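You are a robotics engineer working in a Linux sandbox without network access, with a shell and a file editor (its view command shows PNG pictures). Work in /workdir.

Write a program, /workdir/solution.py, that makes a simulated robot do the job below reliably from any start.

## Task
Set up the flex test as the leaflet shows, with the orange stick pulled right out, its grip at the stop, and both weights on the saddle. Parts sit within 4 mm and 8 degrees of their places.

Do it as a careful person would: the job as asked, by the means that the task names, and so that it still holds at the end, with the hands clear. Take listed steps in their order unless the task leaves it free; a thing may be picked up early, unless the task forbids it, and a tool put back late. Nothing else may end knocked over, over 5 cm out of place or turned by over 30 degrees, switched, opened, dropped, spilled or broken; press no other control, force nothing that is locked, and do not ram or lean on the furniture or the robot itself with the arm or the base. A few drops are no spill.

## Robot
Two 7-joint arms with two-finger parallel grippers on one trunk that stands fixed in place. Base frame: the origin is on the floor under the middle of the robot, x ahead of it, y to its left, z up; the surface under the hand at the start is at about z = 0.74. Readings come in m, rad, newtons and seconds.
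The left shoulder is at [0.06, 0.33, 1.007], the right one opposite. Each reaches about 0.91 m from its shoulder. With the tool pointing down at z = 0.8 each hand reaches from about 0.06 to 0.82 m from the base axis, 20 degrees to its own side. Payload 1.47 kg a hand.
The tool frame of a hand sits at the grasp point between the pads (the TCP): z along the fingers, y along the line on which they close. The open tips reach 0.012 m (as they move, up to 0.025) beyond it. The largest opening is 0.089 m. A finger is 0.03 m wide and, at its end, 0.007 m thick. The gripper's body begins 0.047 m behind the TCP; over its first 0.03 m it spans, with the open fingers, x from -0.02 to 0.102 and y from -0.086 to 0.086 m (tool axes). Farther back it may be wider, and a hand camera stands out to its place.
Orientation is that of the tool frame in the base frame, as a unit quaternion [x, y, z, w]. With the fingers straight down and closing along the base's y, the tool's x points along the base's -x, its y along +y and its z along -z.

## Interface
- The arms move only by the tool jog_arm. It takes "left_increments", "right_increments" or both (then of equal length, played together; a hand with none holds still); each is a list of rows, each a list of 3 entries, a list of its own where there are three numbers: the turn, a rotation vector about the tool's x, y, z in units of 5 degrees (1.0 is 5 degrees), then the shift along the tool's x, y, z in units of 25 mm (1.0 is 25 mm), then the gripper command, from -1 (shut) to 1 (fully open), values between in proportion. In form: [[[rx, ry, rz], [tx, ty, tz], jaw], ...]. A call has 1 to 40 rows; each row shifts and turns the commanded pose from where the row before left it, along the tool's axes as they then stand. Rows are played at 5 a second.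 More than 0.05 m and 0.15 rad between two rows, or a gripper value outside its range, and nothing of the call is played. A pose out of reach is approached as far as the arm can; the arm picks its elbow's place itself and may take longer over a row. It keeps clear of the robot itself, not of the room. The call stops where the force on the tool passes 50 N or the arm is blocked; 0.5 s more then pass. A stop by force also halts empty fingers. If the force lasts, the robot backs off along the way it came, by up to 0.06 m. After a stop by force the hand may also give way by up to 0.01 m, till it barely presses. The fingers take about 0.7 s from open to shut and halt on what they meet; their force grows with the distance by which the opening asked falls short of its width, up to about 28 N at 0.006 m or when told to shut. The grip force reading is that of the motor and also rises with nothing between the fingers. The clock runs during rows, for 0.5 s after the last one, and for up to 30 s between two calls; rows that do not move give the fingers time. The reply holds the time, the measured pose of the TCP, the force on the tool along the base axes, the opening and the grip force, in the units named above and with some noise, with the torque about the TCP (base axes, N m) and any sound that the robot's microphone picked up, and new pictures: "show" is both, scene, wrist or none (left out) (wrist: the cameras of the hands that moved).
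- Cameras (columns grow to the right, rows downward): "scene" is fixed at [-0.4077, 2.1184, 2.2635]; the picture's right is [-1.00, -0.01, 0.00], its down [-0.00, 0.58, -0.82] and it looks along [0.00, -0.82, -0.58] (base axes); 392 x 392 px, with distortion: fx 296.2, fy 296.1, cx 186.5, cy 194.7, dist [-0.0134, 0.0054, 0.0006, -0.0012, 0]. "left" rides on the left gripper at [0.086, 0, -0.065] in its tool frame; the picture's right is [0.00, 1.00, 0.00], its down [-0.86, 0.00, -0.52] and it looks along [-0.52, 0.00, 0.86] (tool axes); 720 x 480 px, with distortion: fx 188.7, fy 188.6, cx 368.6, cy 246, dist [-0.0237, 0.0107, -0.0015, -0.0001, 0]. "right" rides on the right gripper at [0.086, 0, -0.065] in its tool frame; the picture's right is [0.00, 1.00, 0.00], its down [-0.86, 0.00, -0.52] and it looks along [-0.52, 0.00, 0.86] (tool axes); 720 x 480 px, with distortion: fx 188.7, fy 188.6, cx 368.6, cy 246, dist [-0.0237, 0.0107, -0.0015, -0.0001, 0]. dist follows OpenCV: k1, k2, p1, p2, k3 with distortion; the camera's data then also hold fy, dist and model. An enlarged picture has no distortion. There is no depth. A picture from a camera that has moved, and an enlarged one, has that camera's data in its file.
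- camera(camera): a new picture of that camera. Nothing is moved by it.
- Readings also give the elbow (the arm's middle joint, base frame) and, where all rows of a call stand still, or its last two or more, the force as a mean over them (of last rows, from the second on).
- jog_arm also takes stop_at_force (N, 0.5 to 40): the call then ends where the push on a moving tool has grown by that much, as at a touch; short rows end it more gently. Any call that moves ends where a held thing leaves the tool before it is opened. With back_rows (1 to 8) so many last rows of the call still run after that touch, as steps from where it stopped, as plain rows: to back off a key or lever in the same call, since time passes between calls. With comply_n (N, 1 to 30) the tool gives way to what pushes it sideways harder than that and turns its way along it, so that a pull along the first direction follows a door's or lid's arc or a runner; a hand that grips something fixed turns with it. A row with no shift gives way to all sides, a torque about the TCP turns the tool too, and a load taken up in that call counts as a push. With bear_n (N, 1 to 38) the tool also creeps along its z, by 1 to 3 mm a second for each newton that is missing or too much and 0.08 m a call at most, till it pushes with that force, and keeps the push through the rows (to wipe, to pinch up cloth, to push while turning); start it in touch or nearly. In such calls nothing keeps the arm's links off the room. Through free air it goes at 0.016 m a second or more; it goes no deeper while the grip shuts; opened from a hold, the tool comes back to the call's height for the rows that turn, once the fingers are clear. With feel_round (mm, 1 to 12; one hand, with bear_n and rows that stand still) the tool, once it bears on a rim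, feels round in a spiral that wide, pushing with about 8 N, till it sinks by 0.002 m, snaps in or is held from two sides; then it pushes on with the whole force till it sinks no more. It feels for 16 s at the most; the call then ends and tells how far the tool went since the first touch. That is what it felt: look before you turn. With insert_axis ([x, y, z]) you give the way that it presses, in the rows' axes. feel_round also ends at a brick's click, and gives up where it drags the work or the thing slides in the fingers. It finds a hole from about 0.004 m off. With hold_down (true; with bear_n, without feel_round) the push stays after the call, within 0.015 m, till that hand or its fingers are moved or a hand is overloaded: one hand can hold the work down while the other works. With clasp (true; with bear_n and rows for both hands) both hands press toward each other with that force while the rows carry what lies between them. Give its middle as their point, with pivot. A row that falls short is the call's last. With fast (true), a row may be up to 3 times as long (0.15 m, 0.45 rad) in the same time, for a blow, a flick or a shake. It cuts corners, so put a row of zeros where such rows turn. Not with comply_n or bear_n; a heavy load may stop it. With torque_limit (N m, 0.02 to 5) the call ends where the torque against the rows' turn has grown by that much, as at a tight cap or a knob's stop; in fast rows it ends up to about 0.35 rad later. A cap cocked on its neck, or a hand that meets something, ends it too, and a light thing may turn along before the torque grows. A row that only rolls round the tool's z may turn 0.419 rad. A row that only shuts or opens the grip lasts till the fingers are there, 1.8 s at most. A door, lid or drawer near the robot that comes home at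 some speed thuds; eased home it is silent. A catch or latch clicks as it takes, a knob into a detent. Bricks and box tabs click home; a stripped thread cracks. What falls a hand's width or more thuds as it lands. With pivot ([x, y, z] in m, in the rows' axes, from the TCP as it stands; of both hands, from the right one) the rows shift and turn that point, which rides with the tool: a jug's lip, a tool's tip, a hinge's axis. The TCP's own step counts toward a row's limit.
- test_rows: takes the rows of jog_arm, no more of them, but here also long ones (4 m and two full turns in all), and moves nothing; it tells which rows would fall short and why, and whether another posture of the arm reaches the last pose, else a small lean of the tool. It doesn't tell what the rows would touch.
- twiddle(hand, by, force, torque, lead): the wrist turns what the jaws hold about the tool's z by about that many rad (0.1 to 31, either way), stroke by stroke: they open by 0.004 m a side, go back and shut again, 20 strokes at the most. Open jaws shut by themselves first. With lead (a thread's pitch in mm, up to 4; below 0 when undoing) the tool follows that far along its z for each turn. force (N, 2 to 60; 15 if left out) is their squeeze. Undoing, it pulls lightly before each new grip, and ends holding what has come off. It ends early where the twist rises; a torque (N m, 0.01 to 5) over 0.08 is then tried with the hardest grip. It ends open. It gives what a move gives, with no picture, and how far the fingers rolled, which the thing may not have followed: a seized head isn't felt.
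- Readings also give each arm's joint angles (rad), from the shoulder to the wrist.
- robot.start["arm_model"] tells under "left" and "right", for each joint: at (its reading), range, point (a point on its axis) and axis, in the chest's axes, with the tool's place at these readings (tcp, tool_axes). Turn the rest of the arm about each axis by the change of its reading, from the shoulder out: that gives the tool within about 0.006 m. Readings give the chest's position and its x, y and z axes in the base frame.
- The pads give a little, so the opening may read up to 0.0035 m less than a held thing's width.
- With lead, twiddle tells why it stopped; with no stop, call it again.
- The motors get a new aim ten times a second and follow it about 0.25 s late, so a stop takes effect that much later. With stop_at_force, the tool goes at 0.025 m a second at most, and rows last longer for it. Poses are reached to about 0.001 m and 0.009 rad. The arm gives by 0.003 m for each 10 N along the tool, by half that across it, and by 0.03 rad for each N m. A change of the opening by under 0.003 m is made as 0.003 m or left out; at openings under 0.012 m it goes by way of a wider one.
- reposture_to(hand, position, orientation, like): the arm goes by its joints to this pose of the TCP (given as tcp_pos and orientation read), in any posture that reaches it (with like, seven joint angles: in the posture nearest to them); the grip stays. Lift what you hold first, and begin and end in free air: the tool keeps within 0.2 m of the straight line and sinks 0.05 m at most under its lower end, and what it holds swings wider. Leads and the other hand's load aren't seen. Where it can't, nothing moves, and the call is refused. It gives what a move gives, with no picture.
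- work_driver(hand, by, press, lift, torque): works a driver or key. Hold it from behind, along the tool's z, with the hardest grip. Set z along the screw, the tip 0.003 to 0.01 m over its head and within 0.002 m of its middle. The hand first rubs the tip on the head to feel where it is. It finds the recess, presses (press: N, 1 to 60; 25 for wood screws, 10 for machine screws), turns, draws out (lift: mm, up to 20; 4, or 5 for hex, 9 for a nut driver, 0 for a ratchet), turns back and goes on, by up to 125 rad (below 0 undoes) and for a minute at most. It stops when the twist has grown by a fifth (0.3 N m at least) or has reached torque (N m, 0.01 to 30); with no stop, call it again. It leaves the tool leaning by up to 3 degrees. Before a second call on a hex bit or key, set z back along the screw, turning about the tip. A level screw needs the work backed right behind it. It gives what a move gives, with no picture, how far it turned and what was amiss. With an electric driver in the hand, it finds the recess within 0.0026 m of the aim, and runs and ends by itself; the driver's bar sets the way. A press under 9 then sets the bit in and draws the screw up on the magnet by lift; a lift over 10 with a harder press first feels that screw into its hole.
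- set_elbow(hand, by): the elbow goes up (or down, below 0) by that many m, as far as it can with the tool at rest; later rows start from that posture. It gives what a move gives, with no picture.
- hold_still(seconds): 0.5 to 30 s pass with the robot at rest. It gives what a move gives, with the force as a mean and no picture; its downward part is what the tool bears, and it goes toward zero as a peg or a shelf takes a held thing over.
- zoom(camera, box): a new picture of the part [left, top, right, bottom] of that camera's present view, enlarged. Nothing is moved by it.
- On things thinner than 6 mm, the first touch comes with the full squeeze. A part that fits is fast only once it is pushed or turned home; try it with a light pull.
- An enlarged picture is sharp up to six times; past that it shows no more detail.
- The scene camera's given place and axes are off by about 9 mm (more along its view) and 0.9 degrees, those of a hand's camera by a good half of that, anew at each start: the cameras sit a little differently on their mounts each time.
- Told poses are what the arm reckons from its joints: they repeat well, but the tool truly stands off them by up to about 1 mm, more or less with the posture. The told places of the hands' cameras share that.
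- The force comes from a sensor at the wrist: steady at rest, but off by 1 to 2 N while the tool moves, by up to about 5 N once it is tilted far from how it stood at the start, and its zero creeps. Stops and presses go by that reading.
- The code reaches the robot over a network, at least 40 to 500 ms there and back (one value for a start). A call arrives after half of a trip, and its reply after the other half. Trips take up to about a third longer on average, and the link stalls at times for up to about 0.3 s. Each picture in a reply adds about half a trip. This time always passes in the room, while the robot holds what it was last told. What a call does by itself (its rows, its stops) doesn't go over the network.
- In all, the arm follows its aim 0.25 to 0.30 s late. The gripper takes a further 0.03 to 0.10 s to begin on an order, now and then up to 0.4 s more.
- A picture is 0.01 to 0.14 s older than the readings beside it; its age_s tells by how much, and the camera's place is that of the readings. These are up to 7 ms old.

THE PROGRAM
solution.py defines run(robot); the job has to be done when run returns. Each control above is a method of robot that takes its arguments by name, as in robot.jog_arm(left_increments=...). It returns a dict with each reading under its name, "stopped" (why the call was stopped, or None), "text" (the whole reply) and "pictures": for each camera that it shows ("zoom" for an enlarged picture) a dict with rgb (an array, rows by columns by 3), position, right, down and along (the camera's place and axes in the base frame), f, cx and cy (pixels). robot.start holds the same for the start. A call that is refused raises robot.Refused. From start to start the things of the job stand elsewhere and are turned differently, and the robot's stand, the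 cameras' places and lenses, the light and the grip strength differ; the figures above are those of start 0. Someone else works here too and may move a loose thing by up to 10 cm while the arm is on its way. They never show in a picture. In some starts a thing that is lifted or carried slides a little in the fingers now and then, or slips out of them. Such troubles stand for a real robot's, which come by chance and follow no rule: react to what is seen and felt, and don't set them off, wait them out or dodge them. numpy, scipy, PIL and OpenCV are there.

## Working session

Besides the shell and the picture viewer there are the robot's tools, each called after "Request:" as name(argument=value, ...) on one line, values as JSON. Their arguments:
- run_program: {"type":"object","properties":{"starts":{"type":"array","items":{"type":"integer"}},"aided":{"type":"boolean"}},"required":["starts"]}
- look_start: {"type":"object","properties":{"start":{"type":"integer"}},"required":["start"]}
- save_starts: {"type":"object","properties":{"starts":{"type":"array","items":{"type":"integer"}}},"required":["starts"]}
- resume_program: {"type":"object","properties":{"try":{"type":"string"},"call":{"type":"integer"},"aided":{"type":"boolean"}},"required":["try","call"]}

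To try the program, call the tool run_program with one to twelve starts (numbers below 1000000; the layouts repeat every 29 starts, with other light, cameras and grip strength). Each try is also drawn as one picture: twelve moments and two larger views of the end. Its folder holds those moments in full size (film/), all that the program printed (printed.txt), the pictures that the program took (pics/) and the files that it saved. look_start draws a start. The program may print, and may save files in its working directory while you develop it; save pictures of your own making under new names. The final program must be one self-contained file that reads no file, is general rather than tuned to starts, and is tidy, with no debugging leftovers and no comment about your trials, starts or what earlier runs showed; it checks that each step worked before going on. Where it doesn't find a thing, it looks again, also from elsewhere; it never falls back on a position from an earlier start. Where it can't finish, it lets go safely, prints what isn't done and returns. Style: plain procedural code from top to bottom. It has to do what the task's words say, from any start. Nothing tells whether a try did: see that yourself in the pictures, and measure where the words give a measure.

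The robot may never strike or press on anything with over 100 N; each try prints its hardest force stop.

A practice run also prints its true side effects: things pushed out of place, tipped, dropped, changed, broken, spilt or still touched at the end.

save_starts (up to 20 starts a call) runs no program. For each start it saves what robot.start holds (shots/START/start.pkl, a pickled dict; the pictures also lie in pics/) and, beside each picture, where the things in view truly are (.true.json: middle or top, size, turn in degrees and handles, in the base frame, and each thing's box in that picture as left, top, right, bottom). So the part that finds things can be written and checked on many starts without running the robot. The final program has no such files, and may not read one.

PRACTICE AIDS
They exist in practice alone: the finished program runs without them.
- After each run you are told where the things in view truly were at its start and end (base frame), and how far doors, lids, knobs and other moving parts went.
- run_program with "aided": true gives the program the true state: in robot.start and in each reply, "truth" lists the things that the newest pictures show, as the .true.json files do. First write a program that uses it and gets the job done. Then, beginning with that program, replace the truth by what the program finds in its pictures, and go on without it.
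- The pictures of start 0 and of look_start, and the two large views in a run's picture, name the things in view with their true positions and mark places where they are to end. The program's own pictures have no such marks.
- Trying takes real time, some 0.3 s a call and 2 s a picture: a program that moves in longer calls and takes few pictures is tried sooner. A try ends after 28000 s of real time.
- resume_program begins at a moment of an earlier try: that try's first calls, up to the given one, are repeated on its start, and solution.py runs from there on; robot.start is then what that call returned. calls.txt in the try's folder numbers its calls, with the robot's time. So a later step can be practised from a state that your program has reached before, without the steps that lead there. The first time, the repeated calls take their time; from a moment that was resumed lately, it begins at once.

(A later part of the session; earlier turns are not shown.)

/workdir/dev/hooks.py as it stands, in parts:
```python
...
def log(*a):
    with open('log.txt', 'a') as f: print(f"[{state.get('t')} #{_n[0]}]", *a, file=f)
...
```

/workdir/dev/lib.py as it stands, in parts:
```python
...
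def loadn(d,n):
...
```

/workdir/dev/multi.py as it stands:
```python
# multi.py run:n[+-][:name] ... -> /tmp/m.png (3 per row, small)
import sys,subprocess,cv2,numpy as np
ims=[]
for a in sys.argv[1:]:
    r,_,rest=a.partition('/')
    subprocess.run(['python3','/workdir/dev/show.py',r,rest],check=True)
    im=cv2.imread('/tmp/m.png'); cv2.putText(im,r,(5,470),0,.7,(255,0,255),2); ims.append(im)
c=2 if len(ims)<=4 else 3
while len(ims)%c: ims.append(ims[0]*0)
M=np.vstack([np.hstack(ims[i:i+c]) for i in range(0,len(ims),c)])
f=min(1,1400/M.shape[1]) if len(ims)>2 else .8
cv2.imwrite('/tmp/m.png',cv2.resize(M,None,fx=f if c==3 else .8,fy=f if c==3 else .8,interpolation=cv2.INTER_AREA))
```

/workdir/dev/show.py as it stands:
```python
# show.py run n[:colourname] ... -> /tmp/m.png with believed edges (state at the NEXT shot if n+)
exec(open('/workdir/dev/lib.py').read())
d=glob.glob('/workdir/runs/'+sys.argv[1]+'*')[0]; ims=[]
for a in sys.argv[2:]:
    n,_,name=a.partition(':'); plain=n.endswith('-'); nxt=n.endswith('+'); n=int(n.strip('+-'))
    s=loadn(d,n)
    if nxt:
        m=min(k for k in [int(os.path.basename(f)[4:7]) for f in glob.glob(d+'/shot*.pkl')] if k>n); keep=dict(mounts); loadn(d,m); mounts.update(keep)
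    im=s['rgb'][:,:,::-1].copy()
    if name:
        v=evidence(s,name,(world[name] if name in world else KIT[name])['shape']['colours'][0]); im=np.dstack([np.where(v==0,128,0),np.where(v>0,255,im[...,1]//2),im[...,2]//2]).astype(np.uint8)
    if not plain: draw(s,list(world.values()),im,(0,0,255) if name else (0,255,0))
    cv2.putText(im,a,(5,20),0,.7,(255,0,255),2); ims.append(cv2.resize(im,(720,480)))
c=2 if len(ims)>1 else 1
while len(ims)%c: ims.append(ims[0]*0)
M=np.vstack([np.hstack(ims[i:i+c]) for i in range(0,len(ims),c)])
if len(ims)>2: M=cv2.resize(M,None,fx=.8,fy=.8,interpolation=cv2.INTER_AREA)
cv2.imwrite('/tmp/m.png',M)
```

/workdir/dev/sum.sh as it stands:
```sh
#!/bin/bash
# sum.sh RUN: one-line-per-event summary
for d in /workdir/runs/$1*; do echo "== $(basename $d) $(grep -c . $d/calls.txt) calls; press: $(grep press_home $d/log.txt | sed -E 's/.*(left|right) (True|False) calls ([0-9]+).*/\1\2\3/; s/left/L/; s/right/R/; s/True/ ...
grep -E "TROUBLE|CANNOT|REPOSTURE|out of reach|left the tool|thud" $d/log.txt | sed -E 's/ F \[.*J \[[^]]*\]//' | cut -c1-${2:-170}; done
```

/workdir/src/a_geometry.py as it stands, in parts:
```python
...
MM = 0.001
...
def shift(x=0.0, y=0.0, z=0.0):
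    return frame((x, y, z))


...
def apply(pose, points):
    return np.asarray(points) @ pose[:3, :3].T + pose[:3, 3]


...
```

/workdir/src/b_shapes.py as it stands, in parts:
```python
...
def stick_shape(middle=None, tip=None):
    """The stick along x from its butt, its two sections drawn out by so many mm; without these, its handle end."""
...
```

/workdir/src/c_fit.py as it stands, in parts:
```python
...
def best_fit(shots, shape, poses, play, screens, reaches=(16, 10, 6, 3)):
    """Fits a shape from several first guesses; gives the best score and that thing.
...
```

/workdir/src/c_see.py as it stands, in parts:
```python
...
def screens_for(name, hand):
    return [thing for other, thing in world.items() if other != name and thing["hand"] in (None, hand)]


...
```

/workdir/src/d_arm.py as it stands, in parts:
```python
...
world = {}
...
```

Request:
run_program(starts=[13,15,21,26,27,6,9,10,3,0], aided=true)

```text
start 13: the program ran to its end; ended at 493 s after 255 calls; force stops 0; side effects: none; picture: runs/024_start13/film.png
truly, at the start (base frame, m): flex test bed middle [0.6, 0.232, 0.797], turned -90.0 degrees; orange test stick middle [0.594, 0.593, 0.775], turned -5.0 degrees; grip rest middle [0.592, -0.113, 0.77], turned -91.0 degrees; tip rest middle [0.596, -0.177, 0.771], turned -11.0 degrees; load saddle middle [0.726, -0.068, 0.776], turned 114.0 degrees; disc weight middle [0.374, 0.068, 0.748], turned 157.0 degrees; disc weight middle [0.497, -0.147, 0.757], turned 98.0 degrees; weight board middle [0.606, -0.153, 0.744], turned -91.0 degrees; flex test leaflet middle [0.804, 0.209, 0.873], turned -90.0 degrees
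truly, at the end (base frame, m): flex test bed middle [0.6, 0.232, 0.797], turned -90.0 degrees; orange test stick middle [0.601, 0.366, 0.802], turned -90.0 degrees; grip rest middle [0.601, 0.418, 0.781], turned 90.0 degrees; tip rest middle [0.6, 0.027, 0.782], turned -90.0 degrees; load saddle middle [0.601, 0.212, 0.837], turned -90.0 degrees; disc weight middle [0.6, 0.212, 0.847], turned -142.0 degrees; disc weight middle [0.602, 0.212, 0.831], turned 144.0 degrees; stick board middle [0.619, 0.592, 0.756], turned -95.0 degrees
truly, parts that move: orange test stick middle section slides from 0 (shut) to 120 (open) mm: 0 at the start, 0 to 120 on the way, 120 at the end; orange test stick tip section slides from 0 (shut) to 120 (open) mm: 0 at the start, 0 to 120 on the way, 120 at the end
The flex test is set up.

start 15: the program ran to its end; ended at 453 s after 250 calls; force stops 0; side effects: none; picture: runs/024_start15/film.png
truly, at the start (base frame, m): flex test bed middle [0.54, 0.227, 0.797], turned -81.0 degrees; orange test stick middle [0.598, 0.575, 0.775], turned 3.0 degrees; grip rest middle [0.6, -0.1, 0.77], turned -90.0 degrees; tip rest middle [0.604, -0.159, 0.771], turned 137.0 degrees; load saddle middle [0.756, -0.086, 0.777], turned -68.0 degrees; disc weight middle [0.73, -0.225, 0.756], turned -156.0 degrees; disc weight middle [0.513, -0.278, 0.748], turned 173.0 degrees
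truly, at the end (base frame, m): flex test bed middle [0.54, 0.227, 0.797], turned -81.0 degrees; orange test stick middle [0.521, 0.359, 0.802], turned -82.0 degrees; grip rest middle [0.513, 0.411, 0.781], turned 98.0 degrees; tip rest middle [0.57, 0.024, 0.782], turned 98.0 degrees; load saddle middle [0.544, 0.208, 0.837], turned -81.0 degrees; disc weight middle [0.544, 0.208, 0.847], turned -88.0 degrees; disc weight middle [0.544, 0.208, 0.831], turned -163.0 degrees; stick board middle [0.623, 0.577, 0.756], turned -87.0 degrees
truly, parts that move: orange test stick middle section slides from 0 (shut) to 120 (open) mm: 0 at the start, 0 to 120 on the way, 120 at the end; orange test stick tip section slides from 0 (shut) to 120 (open) mm: 0 at the start, 0 to 120 on the way, 120 at the end
The flex test is set up.

start 21: the program ran to its end; ended at 469 s after 297 calls; force stops 0; side effects: none; picture: runs/024_start21/film.png
truly, at the start (base frame, m): flex test bed middle [0.597, 0.168, 0.797], turned 90.0 degrees; orange test stick middle [0.594, 0.54, 0.775], turned 9.0 degrees; grip rest middle [0.566, -0.149, 0.77], turned -92.0 degrees; tip rest middle [0.626, -0.225, 0.771], turned -167.0 degrees; load saddle middle [0.712, -0.19, 0.777], turned -179.0 degrees; disc weight middle [0.489, -0.131, 0.757], turned -127.0 degrees; disc weight middle [0.432, -0.235, 0.757], turned 39.0 degrees; weight board middle [0.579, -0.19, 0.744], turned -92.0 degrees
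truly, at the end (base frame, m): flex test bed middle [0.597, 0.168, 0.797], turned 90.0 degrees; orange test stick middle [0.597, 0.034, 0.802], turned 90.0 degrees; grip rest middle [0.597, -0.017, 0.781], turned -90.0 degrees; tip rest middle [0.597, 0.373, 0.782], turned -90.0 degrees; load saddle middle [0.598, 0.188, 0.837], turned 90.0 degrees; disc weight middle [0.598, 0.188, 0.831], turned -67.0 degrees; disc weight middle [0.597, 0.188, 0.847], turned 84.0 degrees; stick board middle [0.619, 0.544, 0.756], turned -81.0 degrees; orange test stick tip section middle [0.597, 0.332, 0.802], slid to 0.12 (shut 0.0, open 0.12)
truly, parts that move: orange test stick middle section slides from 0 (shut) to 120 (open) mm: 0 at the start, 0 to 120 on the way, 120 at the end; orange test stick tip section slides from 0 (shut) to 120 (open) mm: 0 at the start, 0 to 120 on the way, 120 at the end
Trouble with the stick: the stick cannot be made out between the fingers
While putting down: the left hand did not get through (out of reach)
The flex test is set up.

start 26: the program ran to its end; ended at 385 s after 254 calls; force stops 0; side effects: none; picture: runs/024_start26/film.png
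truly, at the start (base frame, m): flex test bed middle [0.554, 0.223, 0.797], turned -86.0 degrees; orange test stick middle [0.613, 0.593, 0.775], turned 1.0 degrees; grip rest middle [0.614, -0.093, 0.77], turned -91.0 degrees; tip rest middle [0.602, -0.143, 0.771], turned 108.0 degrees; load saddle middle [0.712, -0.231, 0.775], turned 45.0 degrees; disc weight middle [0.567, -0.267, 0.748], turned -83.0 degrees; disc weight middle [0.388, -0.196, 0.748], turned 20.0 degrees
truly, at the end (base frame, m): flex test bed middle [0.554, 0.223, 0.797], turned -86.0 degrees; orange test stick middle [0.545, 0.356, 0.802], turned -86.0 degrees; grip rest middle [0.541, 0.408, 0.781], turned 94.0 degrees; tip rest middle [0.569, 0.018, 0.782], turned 94.0 degrees; load saddle middle [0.556, 0.203, 0.837], turned 94.0 degrees; disc weight middle [0.557, 0.204, 0.847], turned -48.0 degrees; disc weight middle [0.556, 0.203, 0.831], turned 98.0 degrees; stick board middle [0.638, 0.595, 0.756], turned -89.0 degrees
truly, parts that move: orange test stick middle section slides from 0 (shut) to 120 (open) mm: 0 at the start, 0 to 120 on the way, 120 at the end; orange test stick tip section slides from 0 (shut) to 120 (open) mm: 0 at the start, 0 to 120 on the way, 120 at the end
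The flex test is set up.

start 27: the program ran to its end; ended at 486 s after 327 calls; force stops 0; side effects: none; picture: runs/024_start27/film.png
truly, at the start (base frame, m): flex test bed middle [0.599, 0.169, 0.797], turned 82.0 degrees; orange test stick middle [0.661, 0.521, 0.775], turned -3.0 degrees; grip rest middle [0.636, -0.157, 0.77], turned -89.0 degrees; tip rest middle [0.638, -0.237, 0.771], turned -89.0 degrees; load saddle middle [0.731, -0.163, 0.777], turned -141.0 degrees; disc weight middle [0.549, -0.178, 0.757], turned 10.0 degrees; disc weight middle [0.43, -0.304, 0.748], turned -6.0 degrees; weight board middle [0.652, -0.196, 0.744], turned -89.0 degrees
truly, at the end (base frame, m): flex test bed middle [0.599, 0.169, 0.797], turned 82.0 degrees; orange test stick middle [0.58, 0.037, 0.802], turned 82.0 degrees; grip rest middle [0.572, -0.014, 0.781], turned -98.0 degrees; tip rest middle [0.629, 0.372, 0.782], turned -98.0 degrees; load saddle middle [0.602, 0.189, 0.837], turned -98.0 degrees; disc weight middle [0.602, 0.189, 0.831], turned 63.0 degrees; disc weight middle [0.602, 0.19, 0.847], turned 47.0 degrees; orange test stick tip section middle [0.623, 0.332, 0.802], slid to 0.12 (shut 0.0, open 0.12); stick board middle [0.687, 0.519, 0.756], turned -93.0 degrees
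truly, parts that move: orange test stick middle section slides from 0 (shut) to 120 (open) mm: 0 at the start, 0 to 120 on the way, 120 at the end; orange test stick tip section slides from 0 (shut) to 120 (open) mm: 0 at the start, 0 to 120 on the way, 120 at the end
Trouble with the stick: the left hand did not get through (out of reach)
The flex test is set up.

start 6: the program ran to its end; ended at 535 s after 352 calls; force stops 0; side effects: none; picture: runs/024_start6/film.png
truly, at the start (base frame, m): flex test bed middle [0.574, 0.229, 0.797], turned -96.0 degrees; orange test stick middle [0.617, 0.595, 0.775], turned 2.0 degrees; grip rest middle [0.585, -0.093, 0.77], turned -93.0 degrees; tip rest middle [0.569, -0.147, 0.771], turned 151.0 degrees; load saddle middle [0.711, -0.182, 0.777], turned -81.0 degrees; disc weight middle [0.51, -0.069, 0.757], turned 89.0 degrees; disc weight middle [0.367, -0.217, 0.748], turned 97.0 degrees; weight board middle [0.598, -0.134, 0.744], turned -93.0 degrees
truly, at the end (base frame, m): flex test bed middle [0.574, 0.229, 0.797], turned -96.0 degrees; orange test stick middle [0.588, 0.361, 0.802], turned -96.0 degrees; grip rest middle [0.593, 0.413, 0.781], turned 84.0 degrees; tip rest middle [0.553, 0.024, 0.782], turned 84.0 degrees; load saddle middle [0.572, 0.209, 0.837], turned -96.0 degrees; disc weight middle [0.572, 0.208, 0.831], turned 83.0 degrees; disc weight middle [0.572, 0.209, 0.847], turned 136.0 degrees; stick board middle [0.642, 0.596, 0.756], turned -88.0 degrees
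truly, parts that move: orange test stick middle section slides from 0 (shut) to 120 (open) mm: 0 at the start, 0 to 120 on the way, 120 at the end; orange test stick tip section slides from 0 (shut) to 120 (open) mm: 0 at the start, 0 to 120 on the way, 119.9 at the end
Trouble with the stick: the stick did not meet the rests
The flex test is set up.

start 9: the program ran to its end; ended at 444 s after 262 calls; force stops 0; side effects: none; picture: runs/024_start9/film.png
truly, at the start (base frame, m): flex test bed middle [0.57, 0.169, 0.797], turned -87.0 degrees; orange test stick middle [0.59, 0.529, 0.775], turned -6.0 degrees; grip rest middle [0.594, -0.159, 0.77], turned -89.0 degrees; tip rest middle [0.594, -0.239, 0.771], turned -89.0 degrees; load saddle middle [0.71, -0.132, 0.777], turned -119.0 degrees; disc weight middle [0.516, -0.158, 0.757], turned 84.0 degrees; disc weight middle [0.681, -0.236, 0.757], turned -157.0 degrees; weight board middle [0.609, -0.199, 0.744], turned -89.0 degrees
truly, at the end (base frame, m): flex test bed middle [0.57, 0.169, 0.797], turned -87.0 degrees; orange test stick middle [0.564, 0.302, 0.802], turned -87.0 degrees; grip rest middle [0.561, 0.353, 0.781], turned -87.0 degrees; tip rest middle [0.579, -0.037, 0.782], turned -87.0 degrees; load saddle middle [0.571, 0.149, 0.837], turned -88.0 degrees; disc weight middle [0.571, 0.148, 0.831], turned 116.0 degrees; disc weight middle [0.571, 0.149, 0.847], turned -154.0 degrees; stick board middle [0.615, 0.525, 0.756], turned -97.0 degrees
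truly, parts that move: orange test stick middle section slides from 0 (shut) to 120 (open) mm: 0 at the start, 0 to 120 on the way, 120 at the end; orange test stick tip section slides from 0 (shut) to 120 (open) mm: 0 at the start, 0 to 120 on the way, 120 at the end
The flex test is set up.

start 10: the program ran to its end; ended at 525 s after 340 calls; force stops 0; side effects: none; picture: runs/024_start10/film.png
truly, at the start (base frame, m): flex test bed middle [0.545, 0.225, 0.797], turned -101.0 degrees; orange test stick middle [0.608, 0.586, 0.775], turned 6.0 degrees; grip rest middle [0.62, -0.093, 0.77], turned -92.0 degrees; tip rest middle [0.617, -0.173, 0.771], turned -92.0 degrees; load saddle middle [0.735, -0.175, 0.777], turned 52.0 degrees; disc weight middle [0.524, -0.131, 0.757], turned -51.0 degrees; disc weight middle [0.567, -0.24, 0.748], turned 15.0 degrees; flex test leaflet middle [0.787, 0.256, 0.873], turned -82.0 degrees
truly, at the end (base frame, m): flex test bed middle [0.545, 0.225, 0.797], turned -101.0 degrees; orange test stick middle [0.571, 0.355, 0.802], turned -101.0 degrees; grip rest middle [0.582, 0.406, 0.781], turned -101.0 degrees; tip rest middle [0.504, 0.024, 0.782], turned -101.0 degrees; load saddle middle [0.541, 0.205, 0.837], turned 79.0 degrees; disc weight middle [0.541, 0.205, 0.831], turned -20.0 degrees; disc weight middle [0.541, 0.205, 0.847], turned 56.0 degrees; stick board middle [0.633, 0.588, 0.756], turned -84.0 degrees
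truly, parts that move: orange test stick middle section slides from 0 (shut) to 120 (open) mm: 0 at the start, 0 to 120 on the way, 120 at the end; orange test stick tip section slides from 0 (shut) to 120 (open) mm: 0 at the start, 0 to 120 on the way, 120 at the end
Trouble with the second weight: the right hand did not get through (out of reach)
Trouble with the second weight: the second weight slipped in the left hand
The flex test is set up.

start 3: the program ran to its end; ended at 615 s after 366 calls; force stops 0; side effects: none; picture: runs/024_start3/film.png
truly, at the start (base frame, m): flex test bed middle [0.607, 0.208, 0.797], turned -89.0 degrees; orange test stick middle [0.62, 0.552, 0.775], turned 2.0 degrees; grip rest middle [0.6, -0.1, 0.77], turned -90.0 degrees; tip rest middle [0.604, -0.151, 0.771], turned 83.0 degrees; load saddle middle [0.731, -0.047, 0.775], turned 145.0 degrees; disc weight middle [0.38, 0.03, 0.748], turned -42.0 degrees; disc weight middle [0.478, -0.178, 0.757], turned -169.0 degrees
truly, at the end (base frame, m): flex test bed middle [0.607, 0.208, 0.797], turned -89.0 degrees; orange test stick middle [0.605, 0.341, 0.802], turned -89.0 degrees; grip rest middle [0.604, 0.393, 0.781], turned 91.0 degrees; tip rest middle [0.611, 0.003, 0.782], turned 91.0 degrees; load saddle middle [0.608, 0.188, 0.837], turned 91.0 degrees; disc weight middle [0.608, 0.187, 0.847], turned 19.0 degrees; disc weight middle [0.609, 0.188, 0.831], turned -122.0 degrees; stick board middle [0.645, 0.553, 0.756], turned -88.0 degrees
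truly, parts that move: orange test stick middle section slides from 0 (shut) to 120 (open) mm: 0 at the start, 0 to 120 on the way, 120 at the end; orange test stick tip section slides from 0 (shut) to 120 (open) mm: 0 at the start, 0 to 120 on the way, 119.9 at the end
Trouble with the stick: the stick cannot be made out between the fingers
Trouble with the stick: the stick met something over the rests
The flex test is set up.

start 0: the program ran to its end; ended at 497 s after 293 calls; force stops 0; side effects: none; picture: runs/024_start0/film.png
truly, at the start (base frame, m): flex test bed middle [0.566, 0.121, 0.797], turned -98.0 degrees; orange test stick middle [0.628, 0.491, 0.775], turned 6.0 degrees; grip rest middle [0.578, -0.206, 0.77], turned 23.0 degrees; tip rest middle [0.571, -0.275, 0.771], turned -92.0 degrees; load saddle middle [0.68, -0.213, 0.777], turned 20.0 degrees; disc weight middle [0.496, -0.181, 0.757], turned 180.0 degrees; disc weight middle [0.376, -0.328, 0.748], turned 118.0 degrees
truly, at the end (base frame, m): flex test bed middle [0.566, 0.121, 0.797], turned -98.0 degrees; orange test stick middle [0.585, 0.253, 0.802], turned -98.0 degrees; grip rest middle [0.592, 0.305, 0.781], turned 82.0 degrees; tip rest middle [0.537, -0.082, 0.782], turned -98.0 degrees; load saddle middle [0.564, 0.102, 0.837], turned 82.0 degrees; disc weight middle [0.564, 0.101, 0.831], turned -129.0 degrees; disc weight middle [0.563, 0.102, 0.847], turned 119.0 degrees; stick board middle [0.653, 0.494, 0.756], turned -84.0 degrees; folded blue t-shirt middle [0.403, 0.906, 0.769], turned -89.0 degrees; folded blue t-shirt middle [0.42, 0.911, 0.749], turned -91.0 degrees
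truly, parts that move: orange test stick middle section slides from 0 (shut) to 120 (open) mm: 0 at the start, 0 to 120 on the way, 120 at the end; orange test stick tip section slides from 0 (shut) to 120 (open) mm: 0 at the start, 0 to 120 on the way, 120 at the end
Trouble with the second weight: the second weight slipped in the right hand
While putting down: the second weight slipped in the right hand
The flex test is set up.
```

```bash
cd /workdir && dev/sum.sh 024 200
```

```text
== 024_start0 293 calls; press: L3 R7 R4 L4 R3  gap: True True 
[391.1 #184]   jog right 7 {} [0.3758, -0.3283, 0.7953] w 0.0088 3.0 stopped in row 7 (right hand): the held thing left the tool 
[391.1 #184] TROUBLE in pick the second weight slipped in the right hand
[395.6 #185] TROUBLE in travel the second weight slipped in the right hand
== 024_start10 340 calls; press: L3 R15 R4 L4 L3  gap: True True 
[359.9 #189] can_follow CANNOT right [0.54 0.2  0.92] (1.9s)
[359.9 #189] can_follow CANNOT right [0.54 0.2  0.92] (0.5s)
[359.9 #189] TROUBLE in travel the right hand did not get through (out of reach)
[434.7 #218]   jog left 10 {} [0.4379, 0.132, 0.882] w 0.0 22.6 stopped in row 5 (left hand): the held thing left the tool heard: thud
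[434.7 #218] TROUBLE in travel the second weight slipped in the left hand
== 024_start13 255 calls; press: L3 R4 L4 L4 L5  gap: True True 
[116.4 #50] REPOSTURE left [  6. -23. -39. 122. -15.  76. -56.] None [0.3596, 0.5802, 1.0398]
== 024_start15 250 calls; press: L3 R3 R4 R4 R3  gap: True True 
== 024_start21 297 calls; press: R4 L3 R4 L4 L3  gap: True True 
[114.2 #64] REPOSTURE right [  9. -30. -32. 128. -16.  78. -47.] None [0.3603, -0.5201, 1.0404]
[234.6 #118] TROUBLE in look_at_held_stick the stick cannot be made out between the fingers
[234.6 #118] can_follow CANNOT left [0.36 0.19 0.82] (4.4s)
[234.6 #118] can_follow CANNOT left [0.36 0.19 0.82] (0.4s)
[234.6 #118] TROUBLE in travel the left hand did not get through (out of reach)
[253.3 #123] REPOSTURE left [  6. -23. -38. 122. -14.  77. -56.] None [0.3596, 0.5798, 1.0401]
== 024_start26 254 calls; press: L3 R3 R4 L5 R5  gap: True True 
== 024_start27 327 calls; press: R5 L3 R8 L4 L5  gap: True True 
[106.9 #65] REPOSTURE right [  9. -30. -33. 128. -16.  78. -47.] None [0.3595, -0.5203, 1.0403]
[167.2 #98] can_follow CANNOT left [0.36 0.19 0.82] (1.0s)
[167.2 #98] can_follow CANNOT left [0.36 0.19 0.82] (0.7s)
[167.2 #98] TROUBLE in travel the left hand did not get through (out of reach)
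[192.9 #106] REPOSTURE left [  6. -23. -38. 122. -14.  77. -56.] None [0.3601, 0.5798, 1.0403]
== 024_start3 366 calls; press: L4 R4 R4 L4 L3  gap: True True 
[215.8 #102] TROUBLE in look_at_held_stick the stick cannot be made out between the fingers
[311.6 #147] TROUBLE in lay_stick the stick met something over the rests
== 024_start6 352 calls; press: L4 R3 R4 L4 L3  gap: True True 
[210.1 #110] TROUBLE in lay_stick the stick did not meet the rests
[236.3 #118] REPOSTURE left [  6. -23. -39. 122. -15.  77. -56.] None [0.3594, 0.5804, 1.0402]
== 024_start9 262 calls; press: L3 R4 R6 L4 R5  gap: True True 
```

```bash
cd /workdir && f(){ awk -v a=$2 -v b=$3 '{match($0,/#[0-9]+\]/); n=substr($0,RSTART+1,RLENGTH-2)+0; if(n>=a&&n<=b) print}' runs/$1/log.txt | sed -E 's/\[[0-9.]+ #/#/; s/ \([0-9.]+s\)//; s/  +/ /g' | cut -c1-${4:-210}; }; declare -f f > dev/f.sh; f 024_start21 106 124; echo; f 024_start27 92 108; echo; f 024_start3 96 104
```

```text
#106] jog right 5 {} [0.3593, -0.1718, 0.8234] F [-0.2, -0.1, -0.3] J [ 1 -12 18 159 51 36 66] w 0.0403 0.1 
#107] jog right 4 {} [0.3597, -0.1724, 0.8735] F [-0.1, -0.2, -0.4] J [ -1 -22 17 157 44 46 74] w 0.0403 0.0 
#108] recognise stick n=1 score 0.59
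#108] look_at_held_stick grasp [142.36 0.17 9.26 -0.04 -34.95 0.04] pitch 0.10 at [359.8 216.6 809.4] yaw -90.3 tilt 0.1 | err [-0.2 -2.4 -3.6] tyaw -90.0 ttilt 0
#109] jog right 7 {} [0.3585, -0.0752, 0.9747] F [-0.1, -0.1, -0.2] J [ -5 -21 41 131 15 65 118] w 0.0403 0.0 
#110] best_fit score 0.95
#110] stick_from_right [-0.64 0.28 0.63 0.03 -0.7 -0.03]
#110] drawn_out [123.1 120.2] []
#111] jog right 19 {} [0.3594, -0.5203, 1.0404] F [0.0, 0.0, -0.1] J [ 5 -28 -30 128 -14 78 -49] w 0.0403 0.0 
#112] jog left 40 {} [0.5967, 0.0816, 0.8986] F [0.2, 0.6, -1.1] J [-107 -73 98 66 38 94 97] w 0.0168 28.0 
#113] jog left 1 {} [0.5967, 0.0808, 0.898] F [0.4, 1.0, -1.1] J [-107 -73 98 66 38 94 97] w 0.0168 28.1 
#114] recognise stick n=1 score 0.45
#114] recognise stick n=175 score 0.51
#114] look_at_held_stick grasp [141.19 0.33 14.29 -0.03 -34.73 0.08] pitch -0.94 at [596.9 48.5 883.1] yaw 89.7 tilt 1.0 | err [-0.1 3.5 -8.9] tyaw 90.0 ttilt 1
#116] best_fit score 0.92
#116] refit_bed at [597.2 167.5 795.2] yaw 89.9 tilt 0.0 | err [ 0.2 -0.5 -1.8] tyaw 90.0 ttilt 0
#117] jog left 12 {'stop_at_force': 5} [0.5963, 0.078, 0.8454] F [0.2, 0.5, -1.3] J [-107 -77 101 68 40 90 98] w 0.0168 27.7 
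#118] recognise stick n=1 score 0.40
#118] recognise stick n=175 score 0.44
#118] recognise stick n=1 score 0.40
#118] recognise stick n=175 score 0.44
#118] recognise stick n=1 score 0.12
#118] recognise stick n=175 score 0.18
#118] recognise stick n=1 score 0.08
#118] recognise stick n=175 score 0.11
#118] TROUBLE in look_at_held_stick the stick cannot be made out between the fingers
#118] can_follow CANNOT left [0.36 0.19 0.82]
#118] can_follow CANNOT left [0.36 0.19 0.82]
#118] TROUBLE in travel the left hand did not get through (out of reach)
#119] jog left 35 {'stop_at_force': 3} [0.5965, 0.0779, 0.8094] F [0.8, 0.2, 0.1] J [-106 -80 102 69 42 87 100] w 0.0168 28.0 stopped in row 14 (left hand): TOUCH 
#120] jog left 5 {} [0.5966, 0.0776, 0.8097] F [0.4, 0.9, -0.1] J [-107 -80 103 69 42 88 100] w 0.0305 0.0 
#121] jog left 7 {} [0.5958, 0.0783, 0.8796] F [0.2, 0.7, -0.1] J [-107 -75 99 66 39 94 98] w 0.0305 0.1 
#122] jog left 23 {} [0.361, 0.5794, 1.0396] F [0.3, 0.9, 0.0] J [-69 -19 25 122 8 75 -77] w 0.0305 0.0 
#123] REPOSTURE left [ 6. -23. -38. 122. -14. 77. -56.] None [0.3596, 0.5798, 1.0401]
#124] jog left 22 {} [0.5186, 0.238, 1.0819] F [0.5, 0.7, -0.1] J [ 44 -2 -32 100 -1 82 -165] w 0.0305 0.1 

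#92] agreement agreement 0.88 464
#93] drawn_out [0.3 0.3] []
#93] survey_stick at [663.3 522.3 774.1] yaw -2.3 tilt 0.1 | err [ 2.3 1.3 -0.9] tyaw -3.0 ttilt 0
#94] jog left 19 {} [0.6976, 0.52, 0.853] F [1.7, 0.5, 0.2] J [-29 31 14 109 30 9 -50] w 0.0304 0.1 
#95] jog left 23 {'stop_at_force': 5} [0.6974, 0.5197, 0.785] F [1.8, 0.1, 0.0] J [-33 40 20 108 31 1 -54] w 0.0304 0.1 
#96] jog left 3 {'stop_at_force': 4} [0.6977, 0.5212, 0.7829] F [1.9, 0.4, 0.2] J [-34 41 20 108 31 2 -55] w 0.0304 0.0 
#97] jog left 5 {} [0.6976, 0.5211, 0.783] F [1.9, 0.2, 0.6] J [-34 41 20 108 31 2 -55] w 0.0168 28.3 
#98] jog left 8 {} [0.698, 0.5214, 0.8222] F [1.7, 0.3, -1.2] J [-30 35 16 108 33 7 -54] w 0.0168 26.9 
#98] can_follow CANNOT left [0.36 0.19 0.82]
#98] can_follow CANNOT left [0.36 0.19 0.82]
#98] TROUBLE in travel the left hand did not get through (out of reach)
#99] jog left 28 {} [0.3605, 0.1861, 0.8101] F [0.6, 0.9, 0.3] J [ -22 -8 32 158 64 44 -134] w 0.0168 27.9 
#100] jog left 35 {'stop_at_force': 3} [0.3611, 0.1876, 0.7694] F [0.4, 1.2, 1.4] J [ -22 3 33 156 69 35 -142] w 0.0168 27.9 stopped in row 23 (left hand): TOUCH 
#101] jog left 5 {} [0.3611, 0.1876, 0.7694] F [0.7, 0.9, 1.4] J [ -22 3 33 156 69 35 -142] w 0.0307 0.0 
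#102] jog left 7 {} [0.3603, 0.1881, 0.8396] F [0.5, 0.9, 1.2] J [ -22 -15 30 158 61 50 -129] w 0.0307 0.0 
#103] jog left 5 {} [0.3603, 0.1881, 0.8396] F [0.8, 1.0, 1.4] J [ -22 -15 30 158 61 50 -129] w 0.0449 0.0 
#104] jog left 7 {} [0.36, 0.1882, 0.9096] F [0.7, 0.8, 1.1] J [ -23 -28 27 155 54 64 -120] w 0.0449 0.1 
#105] jog left 15 {} [0.3596, 0.5802, 1.0398] F [0.4, 0.2, 0.0] J [-59 -18 17 122 6 75 -75] w 0.0449 0.1 
#106] REPOSTURE left [ 6. -23. -38. 122. -14. 77. -56.] None [0.3601, 0.5798, 1.0403]
#107] jog left 22 {} [0.5184, 0.2393, 1.0816] F [0.3, 0.3, -0.3] J [ 44 -3 -32 101 -1 82 -165] w 0.0449 0.0 

#96] jog right 4 {} [0.3592, -0.1713, 0.8766] F [0.0, 0.5, -0.2] J [ -1 -23 18 157 44 47 75] w 0.0405 0.0 
#97] recognise stick n=1 score 0.53
#97] recognise stick n=175 score 0.55
#97] look_at_held_stick grasp [143.19 0.07 9.98 -0.04 -34.94 -0.22] pitch 0.14 at [358.2 217. 810.1] yaw -89.9 tilt 0.2 | err [-0.8 -2. -3.9] tyaw -90.0 ttilt 1
#98] jog right 7 {} [0.359, -0.0718, 0.9752] F [-0.4, 0.5, 0.5] J [ -6 -20 42 130 14 66 119] w 0.0405 0.0 
#99] best_fit score 0.86
#99] stick_from_right [-0.22 0.74 0.79 -0.18 -0.67 -0.09]
#99] drawn_out [123.2 121. ] []
#100] jog right 18 {} [0.3602, -0.5185, 1.041] F [0.1, 0.2, -0.1] J [ 4 -28 -29 128 -14 78 -49] w 0.0405 0.1 
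#101] jog left 12 {} [0.6059, 0.2944, 0.8992] F [-0.8, -0.6, -1.1] J [ 30 30 -47 102 56 77 -127] w 0.0167 27.8 
#102] recognise stick n=1 score 0.46
#102] recognise stick n=175 score 0.49
#102] recognise stick n=1 score 0.46
#102] recognise stick n=175 score 0.49
#102] recognise stick n=1 score 0.19
#102] recognise stick n=175 score 0.26
#102] recognise stick n=1 score 0.10
#102] recognise stick n=175 score 0.13
#102] TROUBLE in look_at_held_stick the stick cannot be made out between the fingers
#103] jog left 14 {} [0.2999, 0.1876, 0.814] F [-0.5, -0.7, -1.3] J [ 52 -29 -46 173 34 26 -111] w 0.0167 28.0 
#104] jog left 36 {'stop_at_force': 3} [0.3001, 0.1876, 0.7693] F [-0.6, 0.4, 0.2] J [ 82 -23 -72 171 51 16 -129] w 0.0167 28.0 stopped in row 25 (left hand): TOUCH 
```

```bash
cd /workdir && python3 dev/multi.py 024_start21/118 024_start3/102 024_start21/118:stick 024_start3/102:stick
```

```text
(no output)
```

View /tmp/m.png

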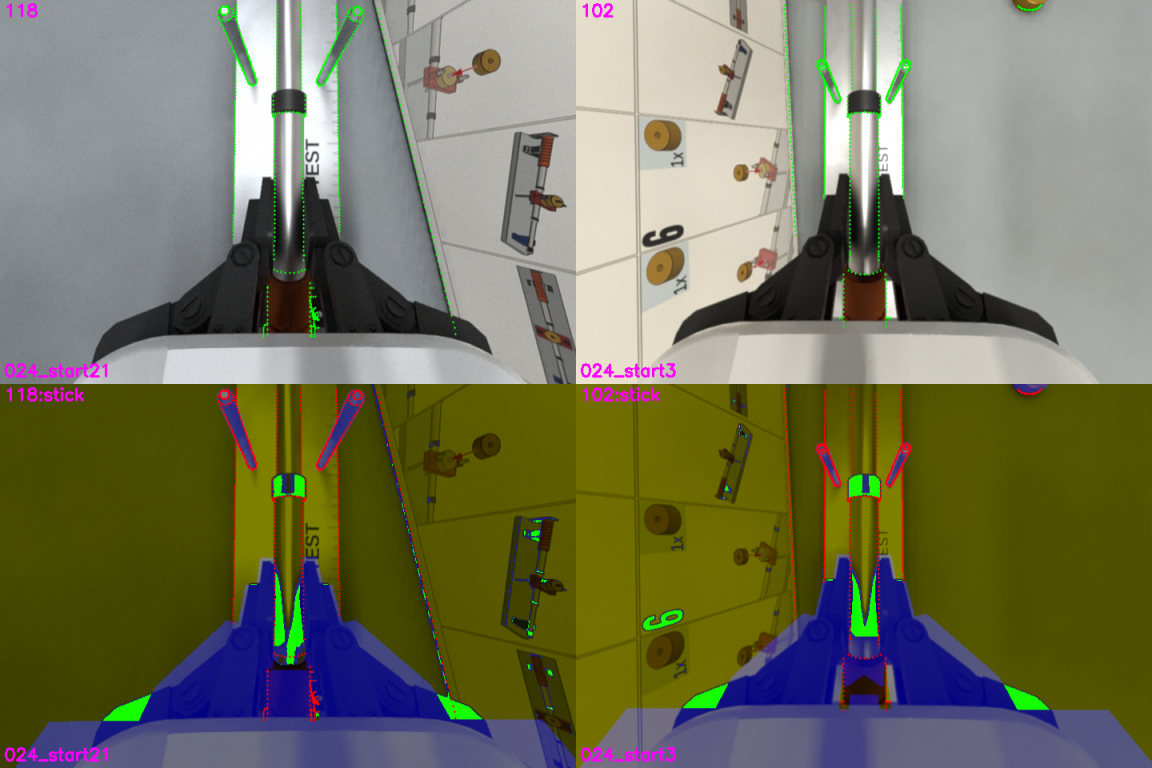

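```bash
cd /workdir && cat > /tmp/h.py <<'EOF'
exec(open('/workdir/dev/lib.py').read())
import re
rows=[]
for d in sorted(glob.glob('/workdir/runs/024*')):
    txt=open(d+'/log.txt').read(); out=[]
    for m in re.finditer(r'#(\d+)\] (look_at_held_stick|TROUBLE in look_at_held_stick)',txt):
        k=int(m[1]); s=loadn(d,k); held=world['stick']; P=s['tool']@held['pose']
        tr=[t for t in s['truth'] if t['name']=='orange test stick'][0]
        res=[]
        for dx,dz in ((0,0),(6,0),(0,-7),(-6,-5),(20,0)):
            sc,t=best_fit([s],stick_shape(120,120) if sum(held['drawn'])>100 else held['shape'],[P@shift(dx*MM,0,dz*MM)],(3,.5,3,.01,.3,.3),screens_for('stick','left'))
            e=P[:3,:3].T@(apply(t['pose'],(.1085,0,0))-tr['centre'])*1e3
            res.append(f"{sc:.2f}({e[0]:.0f},{e[2]:.0f})")
        print(d[-7:],k,' '.join(res))
EOF
python3 /tmp/h.py
```

```text
_start0 90 0.94(2,-2) 0.94(2,-3) 0.94(2,-3) 0.93(2,-3) 0.65(25,-1)
_start0 99 0.92(2,-3) 0.82(13,-0) 0.92(2,-4) 0.91(2,-4) 0.74(22,-1)
_start0 104 0.94(2,-3) 0.82(13,-1) 0.95(2,-4) 0.85(-3,-4) 0.66(24,-2)
_start0 108 0.94(2,-0) 0.89(4,-1) 0.88(3,-5) 0.94(2,-1) 0.78(16,-3)
start10 97 0.93(3,-2) 0.91(3,-2) 0.93(3,-3) 0.82(-0,-0) 0.58(26,-0)
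start10 106 0.87(3,-3) 0.80(14,-1) 0.87(3,-4) 0.88(3,-3) 0.64(23,-3)
start10 111 0.93(2,-3) 0.93(2,-3) 0.91(2,-4) 0.82(-3,-5) 0.68(27,-3)
start10 115 0.96(3,0) 0.95(3,0) 0.93(3,-1) 0.94(3,-0) 0.71(25,1)
start13 87 0.89(3,-2) 0.67(14,-1) 0.89(3,-3) 0.85(-0,-1) 0.64(27,-2)
start13 96 0.83(3,-4) 0.75(14,-2) 0.83(3,-5) 0.83(3,-4) 0.63(25,-3)
start13 101 0.92(2,-4) 0.84(13,-2) 0.90(2,-5) 0.81(-3,-6) 0.71(22,-3)
start13 105 0.89(3,-4) 0.89(5,-2) 0.87(3,-6) 0.80(-3,-7) 0.69(24,-4)
start15 84 0.93(3,-3) 0.66(14,-2) 0.92(3,-3) 0.92(3,-3) 0.66(28,-2)
start15 93 0.87(2,-3) 0.81(14,-2) 0.86(2,-4) 0.87(2,-4) 0.67(23,-2)
start15 98 0.93(3,-4) 0.94(3,-4) 0.92(3,-4) 0.93(2,-4) 0.70(22,-3)
start15 102 0.90(3,0) 0.89(4,0) 0.89(4,-0) 0.89(3,-0) 0.77(17,-0)
start21 99 0.93(2,-3) 0.94(2,-3) 0.94(2,-3) 0.93(2,-3) 0.66(26,-1)
start21 108 0.92(2,-4) 0.84(14,-2) 0.94(2,-4) 0.93(2,-4) 0.73(23,-3)
start21 114 0.94(2,-4) 0.94(3,-4) 0.96(2,-4) 0.94(2,-4) 0.69(24,-2)
start21 118 0.94(3,-4) 0.84(5,-5) 0.81(4,-8) 0.91(3,-4) 0.65(25,-4)
start26 84 0.95(1,-1) 0.93(3,-4) 0.96(3,-4) 0.90(1,-2) 0.62(26,-2)
start26 93 0.93(3,-4) 0.95(3,-4) 0.94(3,-5) 0.92(2,-4) 0.69(24,-3)
start26 98 0.94(3,-4) 0.95(3,-4) 0.95(3,-5) 0.85(1,-1) 0.68(24,-3)
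start26 102 0.92(2,-4) 0.92(3,-4) 0.90(2,-4) 0.85(-2,-4) 0.67(21,-2)
start27 134 0.87(1,-2) 0.60(13,-1) 0.86(1,-3) 0.86(1,-2) 0.53(26,-2)
start27 143 0.88(1,-2) 0.90(1,-3) 0.89(1,-4) 0.89(1,-4) 0.60(22,-1)
start27 148 0.97(3,-1) 0.97(3,-1) 0.97(3,-4) 0.98(3,-3) 0.71(22,-0)
start27 153 0.92(3,-0) 0.94(3,-1) 0.95(3,-2) 0.94(3,-1) 0.71(21,1)
_start3 88 0.92(2,-3) 0.65(13,-1) 0.91(2,-4) 0.82(-1,-1) 0.59(25,-1)
_start3 97 0.81(2,-3) 0.73(13,-2) 0.80(2,-4) 0.80(2,-4) 0.59(23,-2)
_start3 102 0.85(2,-4) 0.73(13,-2) 0.84(2,-5) 0.73(-3,-5) 0.62(22,-3)
_start3 137 0.96(2,-3) 0.96(3,-2) 0.94(2,-3) 0.95(2,-3) 0.82(15,-2)
_start3 142 0.72(-1,-1) 0.73(-0,-1) 0.59(-3,-8) 0.57(-3,-8) 0.48(18,-5)
_start3 182 0.97(2,-1) 0.97(2,-1) 0.96(2,-2) 0.97(2,-2) 0.77(18,-1)
_start3 187 0.73(-1,-1) 0.74(-1,-1) 0.60(-4,-8) 0.58(-4,-8) 0.64(12,-4)
_start6 86 0.94(2,1) 0.92(4,-2) 0.93(4,-3) 0.94(2,0) 0.68(27,-0)
_start6 95 0.91(1,1) 0.91(3,-3) 0.92(2,-4) 0.91(1,0) 0.68(20,-1)
_start6 100 0.95(3,-4) 0.93(5,-3) 0.95(3,-5) 0.89(-1,-5) 0.69(24,-3)
_start6 104 0.92(3,-5) 0.89(6,-6) 0.83(5,-10) 0.92(3,-6) 0.69(25,-6)
_start6 169 0.98(3,-1) 0.98(4,-0) 0.97(2,-3) 0.96(2,-3) 0.84(16,-1)
_start6 175 0.74(-5,-4) 0.73(-4,-3) 0.73(-7,-8) 0.71(-8,-9) 0.63(9,-2)
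_start9 86 0.93(2,-3) 0.67(13,-1) 0.96(3,-4) 0.91(1,-1) 0.59(26,-1)
_start9 95 0.88(2,-4) 0.89(3,-2) 0.89(2,-5) 0.88(0,-1) 0.64(23,-2)
_start9 100 0.93(2,-3) 0.96(4,-2) 0.94(3,-5) 0.92(-1,-3) 0.70(23,-2)
_start9 105 0.92(2,-2) 0.95(4,-2) 0.93(2,-4) 0.95(1,0) 0.67(24,-1)
```

```bash
cd /workdir && . dev/f.sh; f 024_start3 140 148; echo; f 024_start6 102 118; echo; f 024_start10 186 192; f 024_start0 181 190
```

```text
#140] jog left 11 {'stop_at_force': 5} [0.6057, 0.2878, 0.8575] F [-0.4, -0.1, -1.2] J [ 6 22 -2 107 5 51 -89] w 0.0163 27.8 
#141] jog left 2 {'stop_at_force': 5} [0.6058, 0.2889, 0.8571] F [-0.3, 0.1, -1.2] J [ 5 22 -2 107 5 51 -89] w 0.0163 28.0 
#142] recognise stick n=1 score 0.48
#142] recognise stick n=175 score 0.52
#142] look_at_held_stick grasp [150.47 0.99 23.13 -0.05 -8.12 0.46] pitch -4.88 at [604.2 332.3 836.7] yaw -89.0 tilt 4.9 | err [-0.8 3.3 -1.3] tyaw -88.0 ttilt 12
#144] best_fit score 0.95
#144] refit_bed at [606.8 209.3 794.9] yaw -89.1 tilt 0.1 | err [-0.2 1.3 -2.1] tyaw -89.0 ttilt 0
#145] jog left 6 {'stop_at_force': 5} [0.6069, 0.2887, 0.8359] F [-0.4, -0.1, -1.3] J [ 3 23 -1 109 10 47 -93] w 0.0163 28.2 
#146] jog left 2 {'stop_at_force': 5} [0.6067, 0.2895, 0.8365] F [-0.2, -0.2, -1.2] J [ 3 24 -1 108 10 48 -93] w 0.0163 27.9 
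#147] jog left 25 {'stop_at_force': 5} [0.6067, 0.2899, 0.8318] F [-0.4, -0.1, -0.9] J [ 3 24 -1 109 9 48 -93] w 0.0163 27.7 stopped in row 9 (left hand): TOUCH 
#147] TROUBLE in lay_stick the stick met something over the rests
#148] jog left 16 {} [0.2994, 0.1791, 0.8256] F [-0.5, -0.3, -1.1] J [ 19 -25 12 168 22 35 -78] w 0.0163 28.6 

#102] best_fit score 0.92
#102] refit_bed at [573. 228.5 795. ] yaw -96.2 tilt 0.2 | err [-1. -0.5 -2. ] tyaw -96.0 ttilt 0
#103] jog left 12 {'stop_at_force': 5} [0.5828, 0.319, 0.8489] F [-0.5, 0.6, -0.9] J [ 23 33 -42 103 54 77 -138] w 0.0168 22.1 
#104] recognise stick n=1 score 0.47
#104] recognise stick n=175 score 0.55
#104] look_at_held_stick grasp [141.25 -0.08 20.47 -0.1 -30.66 0.15] pitch 3.37 at [585.7 349.6 825.9] yaw -95.9 tilt 3.4 | err [ -1.3 -5.4 -17.1] tyaw -96.0 ttilt 1
#106] best_fit score 0.97
#106] refit_bed at [572.8 228.2 795. ] yaw -96.3 tilt 0.3 | err [-1.2 -0.8 -2. ] tyaw -96.0 ttilt 0
#107] jog left 5 {'stop_at_force': 5} [0.5827, 0.317, 0.8346] F [-0.3, 0.7, 0.0] J [ 26 33 -42 105 53 73 -137] w 0.0168 22.3 
#108] jog left 2 {'stop_at_force': 5} [0.5824, 0.3178, 0.8331] F [-0.4, 0.0, 0.4] J [ 26 33 -42 105 53 72 -137] w 0.0168 22.1 
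#109] jog left 2 {'stop_at_force': 5} [0.5838, 0.3167, 0.8331] F [-0.7, 0.7, -0.1] J [ 26 33 -42 105 52 72 -137] w 0.0168 22.0 
#110] jog left 24 {'stop_at_force': 5} [0.5834, 0.3177, 0.8108] F [-0.7, 0.8, 0.6] J [ 24 36 -40 105 54 71 -138] w 0.0168 21.7 
#110] TROUBLE in lay_stick the stick did not meet the rests
#111] jog left 22 {} [0.2797, 0.1891, 0.8208] F [-0.3, 0.7, -0.9] J [ 129 72 -112 171 87 96 -134] w 0.0168 22.3 
#112] jog left 34 {'stop_at_force': 3} [0.2799, 0.1889, 0.7691] F [-0.4, 0.3, 0.6] J [ 123 67 -96 171 100 91 -141] w 0.0168 22.0 stopped in row 28 (left hand): TOUCH 
#113] jog left 5 {} [0.2799, 0.1889, 0.7691] F [-0.2, 0.5, 0.1] J [ 123 67 -96 171 100 91 -141] w 0.0307 0.0 
#114] jog left 7 {} [0.2794, 0.1904, 0.8393] F [-0.3, 0.6, 0.1] J [ 129 73 -117 170 83 98 -133] w 0.0307 0.1 
#115] jog left 5 {} [0.2794, 0.1904, 0.8392] F [-0.4, 0.5, 0.1] J [ 129 73 -117 170 83 98 -133] w 0.0447 0.1 
#116] jog left 7 {} [0.2796, 0.1907, 0.9099] F [-0.2, 0.5, 0.2] J [ 128 75 -133 164 69 106 -128] w 0.0447 0.2 
#117] jog left 15 {} [0.3599, 0.5808, 1.0389] F [-0.6, 0.3, 0.1] J [ 61 43 -122 120 35 87 -102] w 0.0447 0.1 
#118] REPOSTURE left [ 6. -23. -39. 122. -15. 77. -56.] None [0.3594, 0.5804, 1.0402]

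#186] jog right 6 {'stop_at_force': 4} [0.5676, -0.2435, 0.7662] F [-0.1, -0.1, 0.0] J [ 126 -54 -115 116 -51 48 -52] w 0.0584 0.1 
#187] jog right 5 {} [0.5676, -0.2435, 0.7662] F [0.2, 0.1, 0.0] J [ 126 -54 -115 116 -51 48 -53] w 0.0424 28.2 
#188] jog right 7 {} [0.5679, -0.2434, 0.7962] F [-0.3, -0.2, -2.1] J [ 123 -52 -111 116 -48 51 -54] w 0.0424 27.7 
#189] recognise second weight n=3 score 0.80
#189] recognise second weight n=360 score 0.82
#189] look_in_hand second weight grasp [ 0.1 -2.56 27.48 8.37 8.48 -89.39] at [ 566.6 -240. 776.7] yaw -0.0 tilt 1.2 | err [-1.4 -0. -1.3] tyaw 15.0 ttilt 0
#189] can_follow CANNOT right [0.54 0.2 0.92]
#189] can_follow CANNOT right [0.54 0.2 0.92]
#189] TROUBLE in travel the right hand did not get through (out of reach)
#190] jog right 20 {} [0.3596, 0.0779, 0.8166] F [-0.8, 0.7, -2.5] J [ 96 19 -41 129 22 27 -7] w 0.0424 27.8 
#191] jog right 35 {'stop_at_force': 3} [0.3595, 0.0771, 0.7668] F [0.0, 0.3, -2.5] J [ 88 26 -32 129 31 21 -13] w 0.0424 27.7 stopped in row 28 (right hand): TOUCH 
#192] jog right 5 {} [0.3592, 0.0769, 0.7663] F [-0.1, 0.4, -0.3] J [ 88 26 -32 129 31 21 -13] w 0.056 0.1 
#181] jog right 22 {'stop_at_force': 5} [0.3767, -0.3284, 0.7693] F [-0.2, -0.2, -0.3] J [ 37 -4 -37 160 -7 23 5] w 0.0572 0.1 
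#182] jog right 4 {'stop_at_force': 4} [0.376, -0.3283, 0.766] F [-0.1, 0.1, 0.0] J [ 37 -3 -38 160 -4 22 3] w 0.0577 0.1 
#183] jog right 5 {} [0.3757, -0.3283, 0.7659] F [-0.2, 0.0, 0.0] J [ 37 -3 -38 160 -4 22 3] w 0.0408 24.8 
#184] jog right 7 {} [0.3758, -0.3283, 0.7953] F [-0.3, 0.0, -0.2] J [ 34 -11 -36 160 -12 29 9] w 0.0088 3.0 stopped in row 7 (right hand): the held thing left the tool 
#184] TROUBLE in pick the second weight slipped in the right hand
#185] jog right 15 {} [0.399, 0.0402, 0.8142] F [-0.2, -0.1, 0.3] J [ 58 19 -11 120 5 41 -1] w 0.0 22.8 
#185] TROUBLE in travel the second weight slipped in the right hand
#186] jog right 5 {} [0.399, 0.0399, 0.8142] F [-0.3, 0.0, 0.2] J [ 58 19 -11 120 5 41 -1] w 0.014 0.0 
#187] jog right 7 {} [0.3992, 0.04, 0.8851] F [0.0, 0.3, 0.1] J [ 58 12 -11 117 3 52 0] w 0.014 0.1 
#188] jog right 18 {} [0.3593, -0.5187, 1.0424] F [0.5, 0.1, -0.2] J [ 28 -39 -45 127 -27 83 -37] w 0.014 0.1 
#189] jog left 22 {} [0.5199, 0.2406, 1.0799] F [-0.1, 0.0, 0.6] J [ 40 -2 -29 100 -1 82 -165] w 0.0567 0.1 
```

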